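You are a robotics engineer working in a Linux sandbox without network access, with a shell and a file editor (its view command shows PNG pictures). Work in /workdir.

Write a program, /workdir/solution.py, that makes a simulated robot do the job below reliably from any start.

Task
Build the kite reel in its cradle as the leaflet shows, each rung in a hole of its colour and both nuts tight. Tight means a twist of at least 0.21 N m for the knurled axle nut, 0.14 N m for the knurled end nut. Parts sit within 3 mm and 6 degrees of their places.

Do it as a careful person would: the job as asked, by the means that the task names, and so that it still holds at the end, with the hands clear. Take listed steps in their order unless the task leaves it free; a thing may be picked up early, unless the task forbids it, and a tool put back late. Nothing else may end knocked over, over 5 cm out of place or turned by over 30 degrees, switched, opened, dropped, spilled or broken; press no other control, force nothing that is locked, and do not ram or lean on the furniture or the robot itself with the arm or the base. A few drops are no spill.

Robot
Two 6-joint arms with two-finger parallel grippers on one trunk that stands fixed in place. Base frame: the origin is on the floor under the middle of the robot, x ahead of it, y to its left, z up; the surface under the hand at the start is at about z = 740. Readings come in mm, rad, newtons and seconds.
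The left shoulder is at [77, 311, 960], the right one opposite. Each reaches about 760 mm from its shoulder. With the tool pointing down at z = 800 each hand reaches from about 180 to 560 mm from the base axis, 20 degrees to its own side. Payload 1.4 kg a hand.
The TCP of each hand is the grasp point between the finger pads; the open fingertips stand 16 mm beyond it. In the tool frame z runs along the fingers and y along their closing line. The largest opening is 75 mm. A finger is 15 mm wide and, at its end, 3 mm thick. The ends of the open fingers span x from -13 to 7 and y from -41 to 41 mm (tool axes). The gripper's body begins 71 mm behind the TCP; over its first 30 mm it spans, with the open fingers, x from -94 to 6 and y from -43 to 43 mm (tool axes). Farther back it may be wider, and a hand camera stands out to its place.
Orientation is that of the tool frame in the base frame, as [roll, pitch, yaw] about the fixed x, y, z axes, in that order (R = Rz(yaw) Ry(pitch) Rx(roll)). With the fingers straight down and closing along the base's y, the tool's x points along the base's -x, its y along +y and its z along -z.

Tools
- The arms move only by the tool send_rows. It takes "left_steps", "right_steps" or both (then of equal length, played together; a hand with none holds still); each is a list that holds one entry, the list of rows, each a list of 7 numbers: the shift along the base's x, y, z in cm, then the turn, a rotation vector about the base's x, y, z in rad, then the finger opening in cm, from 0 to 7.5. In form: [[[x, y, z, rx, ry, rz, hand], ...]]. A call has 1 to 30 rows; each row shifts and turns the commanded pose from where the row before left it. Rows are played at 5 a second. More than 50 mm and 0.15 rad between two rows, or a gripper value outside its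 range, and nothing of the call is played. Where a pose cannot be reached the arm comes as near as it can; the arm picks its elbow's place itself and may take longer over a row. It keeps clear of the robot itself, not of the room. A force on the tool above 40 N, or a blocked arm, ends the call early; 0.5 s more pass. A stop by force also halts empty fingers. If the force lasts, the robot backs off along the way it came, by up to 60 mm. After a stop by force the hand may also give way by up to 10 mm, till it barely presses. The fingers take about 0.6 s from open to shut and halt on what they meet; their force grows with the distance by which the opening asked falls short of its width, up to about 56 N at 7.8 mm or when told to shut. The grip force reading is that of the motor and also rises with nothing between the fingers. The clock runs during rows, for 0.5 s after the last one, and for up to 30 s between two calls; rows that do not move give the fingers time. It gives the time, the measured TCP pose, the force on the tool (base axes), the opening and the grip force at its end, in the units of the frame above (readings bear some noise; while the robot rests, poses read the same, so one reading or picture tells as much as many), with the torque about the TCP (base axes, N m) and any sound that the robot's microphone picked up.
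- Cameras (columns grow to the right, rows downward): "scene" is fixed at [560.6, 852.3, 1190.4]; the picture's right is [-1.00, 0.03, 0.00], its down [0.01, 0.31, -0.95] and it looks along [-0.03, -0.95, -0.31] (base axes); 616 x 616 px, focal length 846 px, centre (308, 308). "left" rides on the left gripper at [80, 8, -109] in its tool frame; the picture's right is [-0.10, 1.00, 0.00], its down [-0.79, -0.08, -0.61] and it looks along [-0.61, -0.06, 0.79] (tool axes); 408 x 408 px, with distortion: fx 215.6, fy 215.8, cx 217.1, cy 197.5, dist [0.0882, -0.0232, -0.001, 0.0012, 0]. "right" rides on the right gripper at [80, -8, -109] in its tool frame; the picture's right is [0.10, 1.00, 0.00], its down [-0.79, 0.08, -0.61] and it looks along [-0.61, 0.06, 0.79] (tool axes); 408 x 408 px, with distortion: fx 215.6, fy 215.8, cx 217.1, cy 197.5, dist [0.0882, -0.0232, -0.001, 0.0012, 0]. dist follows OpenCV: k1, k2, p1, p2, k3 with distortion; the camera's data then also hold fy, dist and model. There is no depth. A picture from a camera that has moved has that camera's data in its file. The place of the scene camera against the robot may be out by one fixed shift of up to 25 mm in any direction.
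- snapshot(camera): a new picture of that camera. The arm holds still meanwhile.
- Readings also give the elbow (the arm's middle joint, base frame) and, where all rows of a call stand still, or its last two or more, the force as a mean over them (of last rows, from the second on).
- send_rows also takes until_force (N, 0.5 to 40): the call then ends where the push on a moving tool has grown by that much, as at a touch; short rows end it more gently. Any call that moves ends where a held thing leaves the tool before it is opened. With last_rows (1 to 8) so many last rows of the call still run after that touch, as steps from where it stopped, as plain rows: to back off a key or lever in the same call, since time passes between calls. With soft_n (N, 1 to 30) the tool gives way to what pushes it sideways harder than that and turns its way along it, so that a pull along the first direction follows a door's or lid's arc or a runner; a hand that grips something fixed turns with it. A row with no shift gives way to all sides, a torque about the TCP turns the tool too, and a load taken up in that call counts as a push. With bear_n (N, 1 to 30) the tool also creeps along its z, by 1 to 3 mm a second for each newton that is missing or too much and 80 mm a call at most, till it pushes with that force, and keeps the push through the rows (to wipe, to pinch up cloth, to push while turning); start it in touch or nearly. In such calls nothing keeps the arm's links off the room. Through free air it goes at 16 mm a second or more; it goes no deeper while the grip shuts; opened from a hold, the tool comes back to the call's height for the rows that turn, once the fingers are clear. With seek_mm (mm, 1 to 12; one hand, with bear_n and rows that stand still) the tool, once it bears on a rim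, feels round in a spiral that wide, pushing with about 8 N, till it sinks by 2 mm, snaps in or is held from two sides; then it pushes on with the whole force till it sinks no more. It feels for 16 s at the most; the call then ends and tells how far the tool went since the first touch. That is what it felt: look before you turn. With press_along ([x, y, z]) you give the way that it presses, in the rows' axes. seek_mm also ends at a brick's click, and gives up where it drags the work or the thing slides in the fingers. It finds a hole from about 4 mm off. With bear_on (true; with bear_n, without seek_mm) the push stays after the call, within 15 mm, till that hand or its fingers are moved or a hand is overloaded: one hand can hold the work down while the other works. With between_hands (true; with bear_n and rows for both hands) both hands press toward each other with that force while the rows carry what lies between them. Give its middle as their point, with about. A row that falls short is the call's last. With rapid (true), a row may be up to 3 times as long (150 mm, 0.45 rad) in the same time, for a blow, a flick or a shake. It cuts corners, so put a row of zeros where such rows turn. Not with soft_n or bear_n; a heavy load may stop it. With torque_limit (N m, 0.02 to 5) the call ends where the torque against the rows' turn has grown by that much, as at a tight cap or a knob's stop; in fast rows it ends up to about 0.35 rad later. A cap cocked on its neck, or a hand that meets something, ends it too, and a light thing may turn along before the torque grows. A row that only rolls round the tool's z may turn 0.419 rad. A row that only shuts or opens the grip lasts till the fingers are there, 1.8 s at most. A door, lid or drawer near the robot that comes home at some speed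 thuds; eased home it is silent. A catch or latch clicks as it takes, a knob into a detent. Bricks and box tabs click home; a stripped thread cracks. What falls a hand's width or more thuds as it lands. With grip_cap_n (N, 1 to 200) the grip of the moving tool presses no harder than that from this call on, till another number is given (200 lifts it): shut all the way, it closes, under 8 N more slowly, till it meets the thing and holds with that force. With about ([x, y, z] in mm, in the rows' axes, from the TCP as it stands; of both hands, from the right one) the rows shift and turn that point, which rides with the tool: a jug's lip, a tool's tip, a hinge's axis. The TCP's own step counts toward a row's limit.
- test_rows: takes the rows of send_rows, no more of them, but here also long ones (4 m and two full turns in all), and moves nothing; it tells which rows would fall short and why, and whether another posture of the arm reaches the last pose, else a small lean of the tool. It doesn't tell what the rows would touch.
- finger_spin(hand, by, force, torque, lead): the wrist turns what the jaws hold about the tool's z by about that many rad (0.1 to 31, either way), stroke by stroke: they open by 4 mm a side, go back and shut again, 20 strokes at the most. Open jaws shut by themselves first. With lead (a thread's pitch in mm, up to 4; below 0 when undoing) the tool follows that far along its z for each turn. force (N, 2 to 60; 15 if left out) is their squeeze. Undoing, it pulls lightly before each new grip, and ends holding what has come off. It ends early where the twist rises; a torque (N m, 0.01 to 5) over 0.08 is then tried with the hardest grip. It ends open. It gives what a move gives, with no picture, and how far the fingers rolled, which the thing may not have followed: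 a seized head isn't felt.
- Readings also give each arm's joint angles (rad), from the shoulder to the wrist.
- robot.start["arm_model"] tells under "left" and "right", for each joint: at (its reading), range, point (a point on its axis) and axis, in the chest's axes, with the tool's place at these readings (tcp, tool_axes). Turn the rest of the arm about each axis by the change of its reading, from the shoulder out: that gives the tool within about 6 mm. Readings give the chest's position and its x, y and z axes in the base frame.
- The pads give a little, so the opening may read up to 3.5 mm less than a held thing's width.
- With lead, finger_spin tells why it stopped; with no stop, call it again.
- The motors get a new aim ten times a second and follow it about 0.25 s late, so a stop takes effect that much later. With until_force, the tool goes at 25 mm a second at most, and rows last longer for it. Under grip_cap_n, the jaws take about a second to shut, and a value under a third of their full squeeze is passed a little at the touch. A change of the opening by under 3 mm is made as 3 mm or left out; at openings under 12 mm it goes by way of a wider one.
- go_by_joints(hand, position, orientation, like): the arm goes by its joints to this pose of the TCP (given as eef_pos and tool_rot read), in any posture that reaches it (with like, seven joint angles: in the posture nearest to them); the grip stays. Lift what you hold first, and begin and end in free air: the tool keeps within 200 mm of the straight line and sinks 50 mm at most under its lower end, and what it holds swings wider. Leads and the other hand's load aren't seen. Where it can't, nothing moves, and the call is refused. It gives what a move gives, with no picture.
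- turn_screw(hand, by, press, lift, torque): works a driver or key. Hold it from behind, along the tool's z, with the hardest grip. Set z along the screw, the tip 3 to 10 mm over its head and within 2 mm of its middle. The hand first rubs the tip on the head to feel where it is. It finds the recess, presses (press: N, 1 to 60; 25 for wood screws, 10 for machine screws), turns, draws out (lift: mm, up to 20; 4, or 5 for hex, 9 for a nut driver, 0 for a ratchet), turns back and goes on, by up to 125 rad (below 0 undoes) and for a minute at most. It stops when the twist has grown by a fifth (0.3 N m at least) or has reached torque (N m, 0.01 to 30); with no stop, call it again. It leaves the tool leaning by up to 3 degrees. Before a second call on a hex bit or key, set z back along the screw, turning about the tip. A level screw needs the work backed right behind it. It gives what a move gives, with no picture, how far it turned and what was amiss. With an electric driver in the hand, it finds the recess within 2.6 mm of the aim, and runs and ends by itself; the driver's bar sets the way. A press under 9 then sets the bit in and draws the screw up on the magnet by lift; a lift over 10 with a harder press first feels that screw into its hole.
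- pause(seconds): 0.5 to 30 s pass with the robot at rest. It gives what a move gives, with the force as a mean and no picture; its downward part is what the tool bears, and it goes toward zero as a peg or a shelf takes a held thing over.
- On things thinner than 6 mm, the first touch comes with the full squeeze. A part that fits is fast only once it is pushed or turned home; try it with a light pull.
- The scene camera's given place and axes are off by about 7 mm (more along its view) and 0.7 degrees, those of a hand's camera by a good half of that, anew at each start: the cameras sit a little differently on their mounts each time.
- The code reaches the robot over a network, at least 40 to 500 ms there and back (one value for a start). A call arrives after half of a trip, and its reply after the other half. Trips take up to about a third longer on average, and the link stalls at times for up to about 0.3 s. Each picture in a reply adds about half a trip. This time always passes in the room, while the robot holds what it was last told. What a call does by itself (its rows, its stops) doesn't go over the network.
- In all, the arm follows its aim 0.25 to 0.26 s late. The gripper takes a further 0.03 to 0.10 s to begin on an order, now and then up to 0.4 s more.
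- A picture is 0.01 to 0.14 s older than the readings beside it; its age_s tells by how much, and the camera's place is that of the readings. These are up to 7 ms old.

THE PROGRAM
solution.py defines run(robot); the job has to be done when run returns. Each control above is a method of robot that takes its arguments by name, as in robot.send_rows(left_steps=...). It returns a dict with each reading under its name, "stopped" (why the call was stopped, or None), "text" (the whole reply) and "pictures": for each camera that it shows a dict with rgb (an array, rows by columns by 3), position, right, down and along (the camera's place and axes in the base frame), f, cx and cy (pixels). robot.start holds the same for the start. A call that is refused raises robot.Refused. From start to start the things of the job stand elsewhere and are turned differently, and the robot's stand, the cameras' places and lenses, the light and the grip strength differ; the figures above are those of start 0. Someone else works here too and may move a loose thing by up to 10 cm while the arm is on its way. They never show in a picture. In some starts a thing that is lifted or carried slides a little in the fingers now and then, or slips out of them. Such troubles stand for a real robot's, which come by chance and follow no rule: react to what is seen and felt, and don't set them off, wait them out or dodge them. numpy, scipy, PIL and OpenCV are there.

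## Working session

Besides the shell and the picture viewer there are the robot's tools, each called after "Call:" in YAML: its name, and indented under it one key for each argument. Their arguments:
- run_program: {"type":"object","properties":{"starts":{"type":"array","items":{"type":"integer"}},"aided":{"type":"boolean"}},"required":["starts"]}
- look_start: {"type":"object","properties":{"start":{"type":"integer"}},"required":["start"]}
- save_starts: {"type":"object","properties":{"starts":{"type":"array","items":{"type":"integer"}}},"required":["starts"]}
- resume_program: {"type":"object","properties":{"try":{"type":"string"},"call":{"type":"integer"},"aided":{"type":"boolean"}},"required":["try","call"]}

Start 0 reads:
clock: 0.0
left_eef_pos: [256.3, 463.4, 1025.5]
left_tool_rot: [3.131, 0.0, -3.138]
left_force: [0.2, 0.1, -0.9]
left_moment: [0.03, 0.0, 0.0]
left_finger_gap: 75.0
left_finger_force: 0.1
left_joint angles: [-0.592, 0.077, 0.0, 1.566, 1.494, 1.58, -0.59]
left_elbow: [93.9, 323.1, 1223.1]
right_eef_pos: [251.6, -109.2, 1030.6]
right_tool_rot: [3.127, 0.009, 3.14]
right_force: [0.5, 0.4, 0.1]
right_moment: [-0.02, -0.01, 0.01]
right_finger_gap: 75.0
right_finger_force: 0.0
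right_joint angles: [0.679, 0.12, 0.0, 1.494, 1.511, 1.566, 0.681]
right_elbow: [99.9, -267.2, 1221.8]
chest position: [-0.1, -0.1, 960.0]
chest axes: [[1.0, 0.0, 0.0], [0.0, 1.0, 0.0], [0.0, 0.0, 1.0]]
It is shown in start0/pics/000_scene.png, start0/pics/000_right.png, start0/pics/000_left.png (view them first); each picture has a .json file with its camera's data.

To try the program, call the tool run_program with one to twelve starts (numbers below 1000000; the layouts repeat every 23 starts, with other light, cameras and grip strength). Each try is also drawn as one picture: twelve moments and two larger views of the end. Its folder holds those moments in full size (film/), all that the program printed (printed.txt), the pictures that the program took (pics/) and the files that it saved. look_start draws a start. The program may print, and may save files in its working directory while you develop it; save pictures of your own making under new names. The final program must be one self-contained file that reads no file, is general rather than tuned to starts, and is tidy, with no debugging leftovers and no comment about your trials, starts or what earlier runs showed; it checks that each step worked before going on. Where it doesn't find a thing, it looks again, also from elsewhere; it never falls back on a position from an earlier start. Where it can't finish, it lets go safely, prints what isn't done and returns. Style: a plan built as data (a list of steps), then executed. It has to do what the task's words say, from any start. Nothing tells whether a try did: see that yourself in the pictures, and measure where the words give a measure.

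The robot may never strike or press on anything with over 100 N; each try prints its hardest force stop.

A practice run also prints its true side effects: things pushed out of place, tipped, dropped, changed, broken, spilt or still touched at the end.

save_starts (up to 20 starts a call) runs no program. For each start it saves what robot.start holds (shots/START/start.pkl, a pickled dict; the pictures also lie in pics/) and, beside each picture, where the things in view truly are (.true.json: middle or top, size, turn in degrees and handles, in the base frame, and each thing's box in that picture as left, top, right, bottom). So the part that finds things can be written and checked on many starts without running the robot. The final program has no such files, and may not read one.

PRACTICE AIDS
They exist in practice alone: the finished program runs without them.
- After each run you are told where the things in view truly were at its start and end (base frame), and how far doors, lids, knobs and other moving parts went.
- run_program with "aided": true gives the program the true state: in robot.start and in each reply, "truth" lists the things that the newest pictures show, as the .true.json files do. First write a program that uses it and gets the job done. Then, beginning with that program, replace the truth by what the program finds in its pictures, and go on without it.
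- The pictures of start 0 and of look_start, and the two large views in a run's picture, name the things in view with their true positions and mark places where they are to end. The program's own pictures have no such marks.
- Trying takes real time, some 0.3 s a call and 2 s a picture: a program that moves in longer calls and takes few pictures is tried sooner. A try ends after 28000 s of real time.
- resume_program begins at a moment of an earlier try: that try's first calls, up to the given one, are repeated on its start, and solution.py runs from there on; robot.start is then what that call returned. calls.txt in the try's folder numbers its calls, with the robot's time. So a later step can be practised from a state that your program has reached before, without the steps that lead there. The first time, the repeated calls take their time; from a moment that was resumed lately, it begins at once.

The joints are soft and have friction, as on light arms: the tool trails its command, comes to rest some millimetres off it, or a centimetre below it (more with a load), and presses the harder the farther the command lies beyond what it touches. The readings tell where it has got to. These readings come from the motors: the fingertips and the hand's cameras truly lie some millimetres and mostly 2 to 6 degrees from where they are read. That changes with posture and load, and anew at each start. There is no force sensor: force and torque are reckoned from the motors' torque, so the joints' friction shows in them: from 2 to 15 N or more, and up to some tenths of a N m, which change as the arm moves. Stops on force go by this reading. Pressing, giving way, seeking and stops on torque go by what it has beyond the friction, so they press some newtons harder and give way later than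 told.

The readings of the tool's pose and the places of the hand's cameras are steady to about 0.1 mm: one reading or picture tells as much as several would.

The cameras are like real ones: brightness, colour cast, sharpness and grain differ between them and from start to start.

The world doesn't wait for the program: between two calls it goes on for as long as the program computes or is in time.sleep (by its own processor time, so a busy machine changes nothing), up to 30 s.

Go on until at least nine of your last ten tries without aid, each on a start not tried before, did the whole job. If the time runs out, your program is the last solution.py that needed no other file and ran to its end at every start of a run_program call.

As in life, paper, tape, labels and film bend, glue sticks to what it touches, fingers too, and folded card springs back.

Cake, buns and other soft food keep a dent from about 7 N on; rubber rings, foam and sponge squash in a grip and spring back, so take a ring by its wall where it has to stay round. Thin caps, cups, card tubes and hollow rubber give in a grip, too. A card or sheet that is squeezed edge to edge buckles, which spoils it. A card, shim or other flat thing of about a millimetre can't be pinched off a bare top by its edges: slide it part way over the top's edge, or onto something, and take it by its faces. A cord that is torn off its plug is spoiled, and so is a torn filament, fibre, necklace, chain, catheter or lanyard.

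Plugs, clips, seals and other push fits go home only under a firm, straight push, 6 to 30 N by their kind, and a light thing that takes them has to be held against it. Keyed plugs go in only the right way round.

```bash
cd /workdir; ls -laR . | head -50; cat start0/pics/*.json; nproc; free -g; python3 -c "import numpy, scipy, cv2, PIL; print(numpy.__version__, scipy.__version__, cv2.__version__, PIL.__version__)"; python3 --version; pip list 2>/dev/null
```

```text
.:
total 16
drwxr-xr-x  4 agent agent 4096 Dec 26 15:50 .
drwxr-xr-x 22 root  root  4096 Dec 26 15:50 ..
drwxr-xr-x  2 agent agent 4096 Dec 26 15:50 pics
drwxr-xr-x  3 agent agent 4096 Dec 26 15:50 start0

./pics:
total 8
drwxr-xr-x 2 agent agent 4096 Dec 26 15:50 .
drwxr-xr-x 4 agent agent 4096 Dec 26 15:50 ..

./start0:
total 12
drwxr-xr-x 3 agent agent 4096 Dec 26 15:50 .
drwxr-xr-x 4 agent agent 4096 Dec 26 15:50 ..
drwxr-xr-x 2 agent agent 4096 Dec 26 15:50 pics

./start0/pics:
total 1040
drwxr-xr-x 2 agent agent   4096 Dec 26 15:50 .
drwxr-xr-x 3 agent agent   4096 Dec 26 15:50 ..
-rw-r--r-- 1 agent agent    274 Jan  1  1970 000_left.json
-rw-r--r-- 1 agent agent 257144 Jan  1  1970 000_left.png
-rw-r--r-- 1 agent agent    274 Jan  1  1970 000_right.json
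-rw-r--r-- 1 agent agent 225126 Jan  1  1970 000_right.png
-rw-r--r-- 1 agent agent    196 Jan  1  1970 000_scene.json
-rw-r--r-- 1 agent agent 558649 Jan  1  1970 000_scene.png
{"position": [175.2, 469.9, 1134.9], "right": [0.0947, 0.9955, 0.0113], "down": [0.7869, -0.0818, 0.6116], "along": [0.6097, -0.0491, -0.791], "f": 215.6, "cx": 217.1, "cy": 197.5, "fy": 215.8, "dist": [0.0882, -0.0232, -0.001, 0.0012, 0], "model": "radial", "age_s": 0.051}{"position": [169.4, -118.6, 1139.3], "right": [-0.0956, 0.9953, 0.0129], "down": [0.7811, 0.0669, 0.6208], "along": [0.617, 0.0694, -0.7839], "f": 215.6, "cx": 217.1, "cy": 197.5, "fy": 215.8, "dist": [0.0882, -0.0232, -0.001, 0.0012, 0], "model": "radial", "age_s": 0.047}{"position": [560.6, 852.3, 1190.4], "right": [-0.9996, 0.0273, 0.0], "down": [0.0086, 0.3143, -0.9493], "along": [-0.0259, -0.9489, -0.3144], "f": 846.2, "cx": 308.0, "cy": 308.0, "age_s": 0.118}2
               total        used        free      shared  buff/cache   available
Mem:               3           0           3           0           0           3
Swap:              0           0           0
2.3.5 1.16.1 4.12.0 12.3.0
Python 3.13.15
```

View /workdir/start0/pics/000_scene.png

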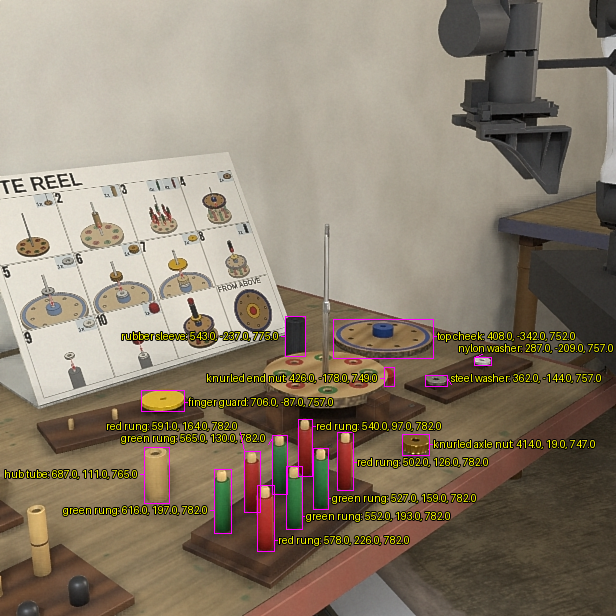

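View /workdir/start0/pics/000_right.png

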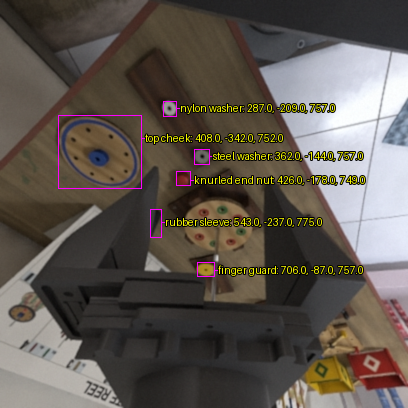

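View /workdir/start0/pics/000_left.png

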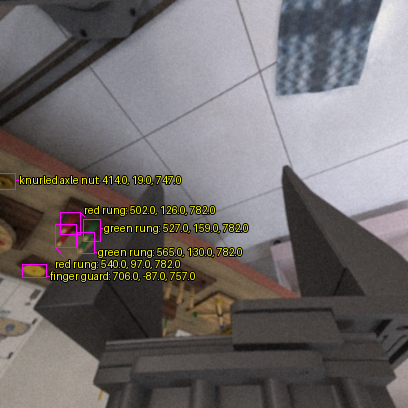

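Call:
save_starts:
  starts: [0,1,2,3,4,5,6,7,8,9,10,11,12,13,14,15,16,17,18,19]

```text
shots/0: start.pkl, pics/000_scene.true.json, pics/000_right.true.json, pics/000_left.true.json
shots/1: start.pkl, pics/000_scene.true.json, pics/000_right.true.json, pics/000_left.true.json
shots/2: start.pkl, pics/000_scene.true.json, pics/000_right.true.json, pics/000_left.true.json
shots/3: start.pkl, pics/000_scene.true.json, pics/000_right.true.json, pics/000_left.true.json
shots/4: start.pkl, pics/000_scene.true.json, pics/000_right.true.json, pics/000_left.true.json
shots/5: start.pkl, pics/000_scene.true.json, pics/000_right.true.json, pics/000_left.true.json
shots/6: start.pkl, pics/000_scene.true.json, pics/000_right.true.json, pics/000_left.true.json
shots/7: start.pkl, pics/000_scene.true.json, pics/000_right.true.json, pics/000_left.true.json
shots/8: start.pkl, pics/000_scene.true.json, pics/000_right.true.json, pics/000_left.true.json
shots/9: start.pkl, pics/000_scene.true.json, pics/000_right.true.json, pics/000_left.true.json
shots/10: start.pkl, pics/000_scene.true.json, pics/000_right.true.json, pics/000_left.true.json
shots/11: start.pkl, pics/000_scene.true.json, pics/000_right.true.json, pics/000_left.true.json
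shots/12: start.pkl, pics/000_scene.true.json, pics/000_right.true.json, pics/000_left.true.json
shots/13: start.pkl, pics/000_scene.true.json, pics/000_right.true.json, pics/000_left.true.json
shots/14: start.pkl, pics/000_scene.true.json, pics/000_right.true.json, pics/000_left.true.json
shots/15: start.pkl, pics/000_scene.true.json, pics/000_right.true.json, pics/000_left.true.json
shots/16: start.pkl, pics/000_scene.true.json, pics/000_right.true.json, pics/000_left.true.json
shots/17: start.pkl, pics/000_scene.true.json, pics/000_right.true.json, pics/000_left.true.json
shots/18: start.pkl, pics/000_scene.true.json, pics/000_right.true.json, pics/000_left.true.json
shots/19: start.pkl, pics/000_scene.true.json, pics/000_right.true.json, pics/000_left.true.json
```

```bash
cd /workdir; python3 -c "
from PIL import Image
im=Image.open('start0/pics/000_scene.png'); im.crop((0,140,300,410)).resize((1500,1350),Image.LANCZOS).save('/tmp/a.png')"
```

```text
(no output)
```

View /tmp/a.png

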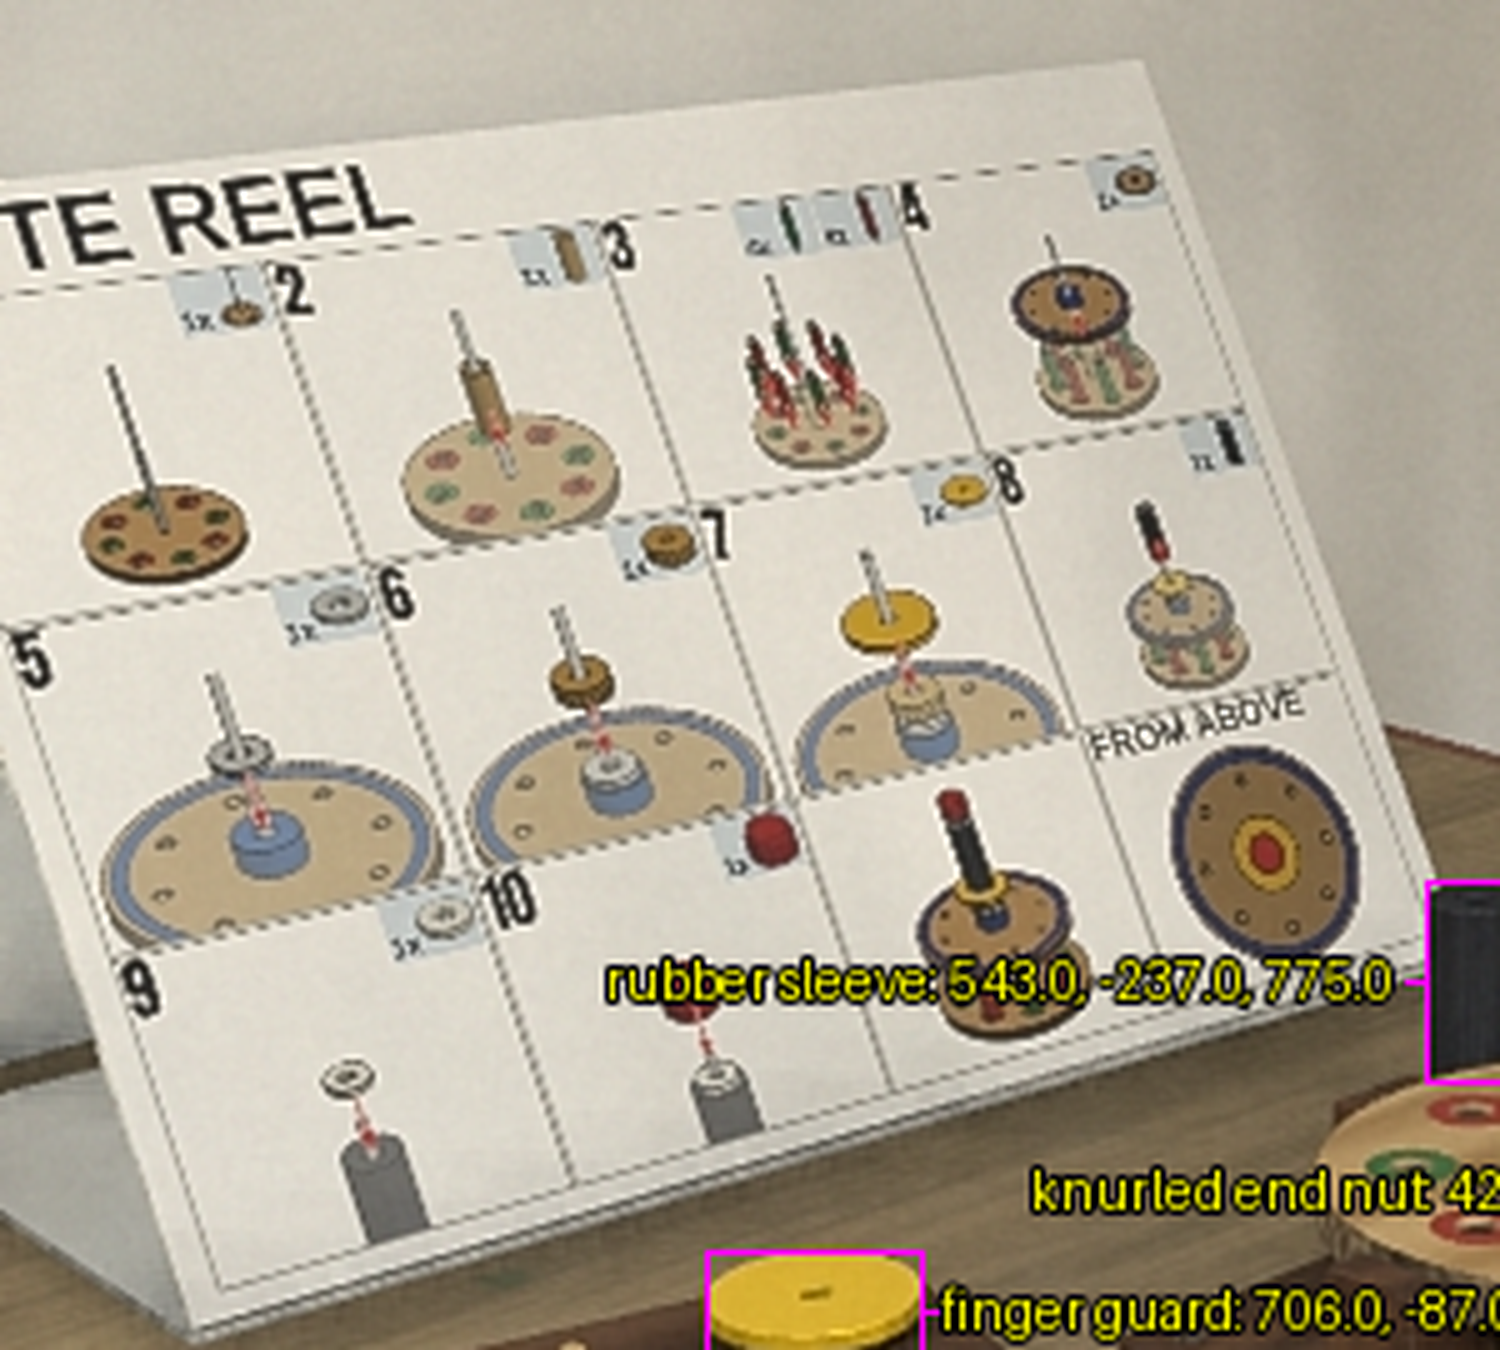

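Call:
save_starts:
  starts: [20,21,22,23,24,25,26,27,28,29,30,31,32,33,34,35,36,37,38,39]

```text
shots/20: start.pkl, pics/000_scene.true.json, pics/000_right.true.json, pics/000_left.true.json
shots/21: start.pkl, pics/000_scene.true.json, pics/000_right.true.json, pics/000_left.true.json
shots/22: start.pkl, pics/000_scene.true.json, pics/000_right.true.json, pics/000_left.true.json
shots/23: start.pkl, pics/000_scene.true.json, pics/000_right.true.json, pics/000_left.true.json
shots/24: start.pkl, pics/000_scene.true.json, pics/000_right.true.json, pics/000_left.true.json
shots/25: start.pkl, pics/000_scene.true.json, pics/000_right.true.json, pics/000_left.true.json
shots/26: start.pkl, pics/000_scene.true.json, pics/000_right.true.json, pics/000_left.true.json
shots/27: start.pkl, pics/000_scene.true.json, pics/000_right.true.json, pics/000_left.true.json
shots/28: start.pkl, pics/000_scene.true.json, pics/000_right.true.json, pics/000_left.true.json
shots/29: start.pkl, pics/000_scene.true.json, pics/000_right.true.json, pics/000_left.true.json
shots/30: start.pkl, pics/000_scene.true.json, pics/000_right.true.json, pics/000_left.true.json
shots/31: start.pkl, pics/000_scene.true.json, pics/000_right.true.json, pics/000_left.true.json
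shots/32: start.pkl, pics/000_scene.true.json, pics/000_right.true.json, pics/000_left.true.json
shots/33: start.pkl, pics/000_scene.true.json, pics/000_right.true.json, pics/000_left.true.json
shots/34: start.pkl, pics/000_scene.true.json, pics/000_right.true.json, pics/000_left.true.json
shots/35: start.pkl, pics/000_scene.true.json, pics/000_right.true.json, pics/000_left.true.json
shots/36: start.pkl, pics/000_scene.true.json, pics/000_right.true.json, pics/000_left.true.json
shots/37: start.pkl, pics/000_scene.true.json, pics/000_right.true.json, pics/000_left.true.json
shots/38: start.pkl, pics/000_scene.true.json, pics/000_right.true.json, pics/000_left.true.json
shots/39: start.pkl, pics/000_scene.true.json, pics/000_right.true.json, pics/000_left.true.json
```

```bash
cd /workdir; ls -R shots/0; cat shots/0/pics/000_scene.true.json; echo; python3 -c "
import pickle
d=pickle.load(open('shots/0/start.pkl','rb'))
for k,v in d.items():
    if k=='pictures':
        for c,p in v.items(): print(c,{a:(b if a!='rgb' else b.shape) for a,b in p.items()})
    else: print(k,':',v)
"
```

```text
shots/0:
pics
start.pkl

shots/0/pics:
000_left.json
000_left.png
000_left.true.json
000_right.json
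000_right.png
000_right.true.json
000_scene.json
000_scene.png
000_scene.true.json
{"time_s": 0.0, "things": [{"name": "red rung", "centre": [578.0, 226.0, 782.0], "size": [14.0, 14.0, 67.0], "yaw": -127.0, "tilt": 0, "foot_top_z": [748.0, 815.0], "box": [257, 485, 274, 551]}, {"name": "green rung", "centre": [552.0, 193.0, 782.0], "size": [14.0, 14.0, 67.0], "yaw": -127.0, "tilt": 0, "foot_top_z": [748.0, 815.0], "box": [286, 466, 302, 529]}, {"name": "red rung", "centre": [502.0, 126.0, 782.0], "size": [14.0, 14.0, 67.0], "yaw": -127.0, "tilt": 0, "foot_top_z": [748.0, 815.0], "box": [337, 432, 353, 490]}, {"name": "green rung", "centre": [565.0, 130.0, 782.0], "size": [14.0, 14.0, 67.0], "yaw": -127.0, "tilt": 0, "foot_top_z": [748.0, 815.0], "box": [272, 435, 287, 494]}, {"name": "red rung", "centre": [591.0, 164.0, 782.0], "size": [14.0, 14.0, 67.0], "yaw": -127.0, "tilt": 0, "foot_top_z": [748.0, 815.0], "box": [244, 451, 260, 512]}, {"name": "green rung", "centre": [527.0, 159.0, 782.0], "size": [14.0, 14.0, 67.0], "yaw": -127.0, "tilt": 0, "foot_top_z": [748.0, 815.0], "box": [313, 448, 328, 509]}, {"name": "red rung", "centre": [540.0, 97.0, 782.0], "size": [14.0, 14.0, 67.0], "yaw": -127.0, "tilt": 0, "foot_top_z": [748.0, 815.0], "box": [298, 419, 312, 476]}, {"name": "green rung", "centre": [616.0, 197.0, 782.0], "size": [14.0, 14.0, 67.0], "yaw": -127.0, "tilt": 0, "foot_top_z": [748.0, 815.0], "box": [214, 469, 231, 533]}, {"name": "top cheek", "centre": [408.0, -342.0, 752.0], "size": [150.0, 150.0, 23.0], "yaw": -118.0, "tilt": 0, "foot_top_z": [740.0, 763.0], "box": [333, 319, 433, 358]}, {"name": "hub tube", "centre": [687.0, 111.0, 765.0], "size": [21.0, 21.0, 50.0], "yaw": 105.0, "tilt": 0, "foot_top_z": [740.0, 790.0], "box": [144, 447, 169, 503]}, {"name":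 "steel washer", "centre": [362.0, -144.0, 757.0], "size": [27.0, 27.0, 4.0], "yaw": -139.0, "tilt": 0, "foot_top_z": [755.0, 759.0], "box": [425, 375, 447, 386]}, {"name": "finger guard", "centre": [706.0, -87.0, 757.0], "size": [51.0, 51.0, 5.0], "yaw": -150.0, "tilt": 0, "foot_top_z": [755.0, 760.0], "box": [141, 390, 184, 411]}, {"name": "rubber sleeve", "centre": [543.0, -237.0, 775.0], "size": [27.0, 27.0, 70.0], "yaw": 120.0, "tilt": 0, "foot_top_z": [740.0, 810.0], "box": [285, 316, 305, 356]}, {"name": "nylon washer", "centre": [287.0, -209.0, 757.0], "size": [21.0, 21.0, 4.0], "yaw": -139.0, "tilt": 0, "foot_top_z": [755.0, 759.0], "box": [474, 357, 491, 365]}, {"name": "knurled axle nut", "centre": [414.0, 19.0, 747.0], "size": [29.0, 29.0, 14.0], "yaw": -8.0, "tilt": 0, "foot_top_z": [740.0, 754.0], "box": [402, 434, 429, 455]}, {"name": "knurled end nut", "centre": [426.0, -178.0, 749.0], "size": [27.0, 27.0, 19.0], "yaw": -27.0, "tilt": 0, "foot_top_z": [740.0, 759.0], "box": [384, 367, 394, 386]}]}
stopped : None
text : clock: 0.0
left_eef_pos: [256.3, 463.4, 1025.5]
left_tool_rot: [3.131, 0.0, -3.138]
left_force: [0.2, 0.1, -0.9]
left_moment: [0.03, 0.0, 0.0]
left_finger_gap: 75.0
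left_finger_force: 0.1
left_joint angles: [-0.592, 0.077, 0.0, 1.566, 1.494, 1.58, -0.59]
left_elbow: [93.9, 323.1, 1223.1]
right_eef_pos: [251.6, -109.2, 1030.6]
right_tool_rot: [3.127, 0.009, 3.14]
right_force: [0.5, 0.4, 0.1]
right_moment: [-0.02, -0.01, 0.01]
right_finger_gap: 75.0
right_finger_force: 0.0
right_joint angles: [0.679, 0.12, 0.0, 1.494, 1.511, 1.566, 0.681]
right_elbow: [99.9, -267.2, 1221.8]
chest position: [-0.1, -0.1, 960.0]
chest axes: [[1.0, 0.0, 0.0], [0.0, 1.0, 0.0], [0.0, 0.0, 1.0]]
clock : 0.0
left_eef_pos : [256.3, 463.4, 1025.5]
left_tool_rot : [3.131, 0.0, -3.138]
left_force : [0.2, 0.1, -0.9]
left_moment : [0.03, 0.0, 0.0]
left_finger_gap : 75.0
left_finger_force : 0.1
left_joint angles : [-0.592, 0.077, 0.0, 1.566, 1.494, 1.58, -0.59]
left_elbow : [93.9, 323.1, 1223.1]
right_eef_pos : [251.6, -109.2, 1030.6]
right_tool_rot : [3.127, 0.009, 3.14]
right_force : [0.5, 0.4, 0.1]
right_moment : [-0.02, -0.01, 0.01]
right_finger_gap : 75.0
right_finger_force : 0.0
right_joint angles : [0.679, 0.12, 0.0, 1.494, 1.511, 1.566, 0.681]
right_elbow : [99.9, -267.2, 1221.8]
chest position : [-0.1, -0.1, 960.0]
chest axes : [[1.0, 0.0, 0.0], [0.0, 1.0, 0.0], [0.0, 0.0, 1.0]]
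scene {'position': array([ 560.6,  852.3, 1190.4]), 'right': array([-0.9996,  0.0273,  0.    ]), 'down': array([ 0.0086,  0.3143, -0.9493]), 'along': array([-0.0259, -0.9489, -0.3144]), 'f': 846.2, 'cx': 308.0, 'cy': 308.0, 'age_s': 0.118, 'rgb': (616, 616, 3)}
right {'position': array([ 169.4, -118.6, 1139.3]), 'right': array([-0.0956,  0.9953,  0.0129]), 'down': array([0.7811, 0.0669, 0.6208]), 'along': array([ 0.617 ,  0.0694, -0.7839]), 'f': 215.6, 'cx': 217.1, 'cy': 197.5, 'fy': 215.8, 'dist': array([ 0.0882, -0.0232, -0.001 ,  0.0012,  0.    ]), 'model': 'radial', 'age_s': 0.047, 'rgb': (408, 408, 3)}
left {'position': array([ 175.2,  469.9, 1134.9]), 'right': array([0.0947, 0.9955, 0.0113]), 'down': array([ 0.7869, -0.0818,  0.6116]), 'along': array([ 0.6097, -0.0491, -0.791 ]), 'f': 215.6, 'cx': 217.1, 'cy': 197.5, 'fy': 215.8, 'dist': array([ 0.0882, -0.0232, -0.001 ,  0.0012,  0.    ]), 'model': 'radial', 'age_s': 0.051, 'rgb': (408, 408, 3)}
arm_model : {'left': {'at': [-0.59236, 0.07732, 0.0, 1.56469, 1.4933, 1.57952, -0.58957], 'range': [[-2.58309, 3.01942], [-1.53589, 2.05949], [0.0, 0.0], [0.03491, 3.05433], [-1.53589, 1.53589], [0.03491, 3.10669], [-2.05949, 2.05949]], 'point': [[60.0, 300.0, -40.9], [76.6, 311.1, 0.0], [76.6, 311.1, 0.0], [93.5, 322.5, 263.2], [299.8, 461.4, 305.6], [332.9, 483.7, 231.9], [300.2, 462.0, 196.3]], 'axis': [[0.0, 0.0, -1.0], [-0.5583, 0.8296, 0.0], [0.0, 0.0, 0.0], [-0.5583, 0.8296, 0.0], [-0.5583, 0.8296, 0.0], [0.8296, 0.5583, 0.0063], [-0.0003, -0.0108, 0.9999]], 'slides': [False, False, False, False, False, False, False], 'tcp': [256.2, 463.3, 65.3], 'tool_axes': [[-1.0, -0.0029, -0.0004], [-0.0029, 0.9999, 0.0108], [0.0003, 0.0108, -0.9999]]}, 'right': {'at': [0.67823, 0.12095, 0.0, 1.49313, 1.51146, 1.56626, 0.68015],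 'range': [[-2.58309, 3.01942], [-1.53589, 2.05949], [0.0, 0.0], [0.03491, 3.05433], [-1.53589, 1.53589], [0.03491, 3.10669], [-2.05949, 2.05949]], 'point': [[60.0, -300.0, -40.9], [75.6, -287.4, 0.0], [75.6, -287.4, 0.0], [100.4, -267.4, 262.1], [293.0, -112.2, 311.4], [324.7, -86.7, 238.0], [294.3, -111.0, 202.1]], 'axis': [[0.0, 0.0, 1.0], [-0.6274, 0.7787, 0.0], [0.0, 0.0, 0.0], [-0.6274, 0.7787, 0.0], [-0.6274, 0.7787, 0.0], [-0.7786, -0.6274, -0.016], [0.0095, 0.0136, -0.9999]], 'slides': [False, False, False, False, False, False, False], 'tcp': [251.5, -109.2, 70.7], 'tool_axes': [[-1.0, 0.002, -0.0095], [0.0018, 0.9999, 0.0136], [0.0095, 0.0136, -0.9999]]}}
```

```bash
cd /workdir; cat > /tmp/mont.py <<'E'
import sys
from PIL import Image, ImageDraw
def mont(files,cols,out,size=None,labels=None):
    ims=[Image.open(f).convert('RGB') for f in files]
    if size: ims=[i.resize((size,int(size*i.height/i.width)),Image.LANCZOS) for i in ims]
    w=max(i.width for i in ims);h=max(i.height for i in ims)
    rows=(len(ims)+cols-1)//cols
    M=Image.new('RGB',(w*cols,h*rows))
    for k,i in enumerate(ims):
        M.paste(i,((k%cols)*w,(k//cols)*h))
        ImageDraw.Draw(M).text(((k%cols)*w+3,(k//cols)*h+3),labels[k] if labels else files[k][-30:],fill=(255,255,0))
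    M.save(out)
if __name__=='__main__':
    mont(sys.argv[4:],int(sys.argv[2]),sys.argv[1],int(sys.argv[3]) or None)
E
mkdir -p tools; cp /tmp/mont.py tools/
python3 tools/mont.py /tmp/a.png 3 0 $(for i in 1 2 3 4 5 6 7 8 9; do echo shots/$i/pics/000_scene.png; done)
python3 tools/mont.py /tmp/b.png 3 0 $(for i in 10 11 12 13 14 15 16 17 18; do echo shots/$i/pics/000_scene.png; done)
```

```text
(no output)
```

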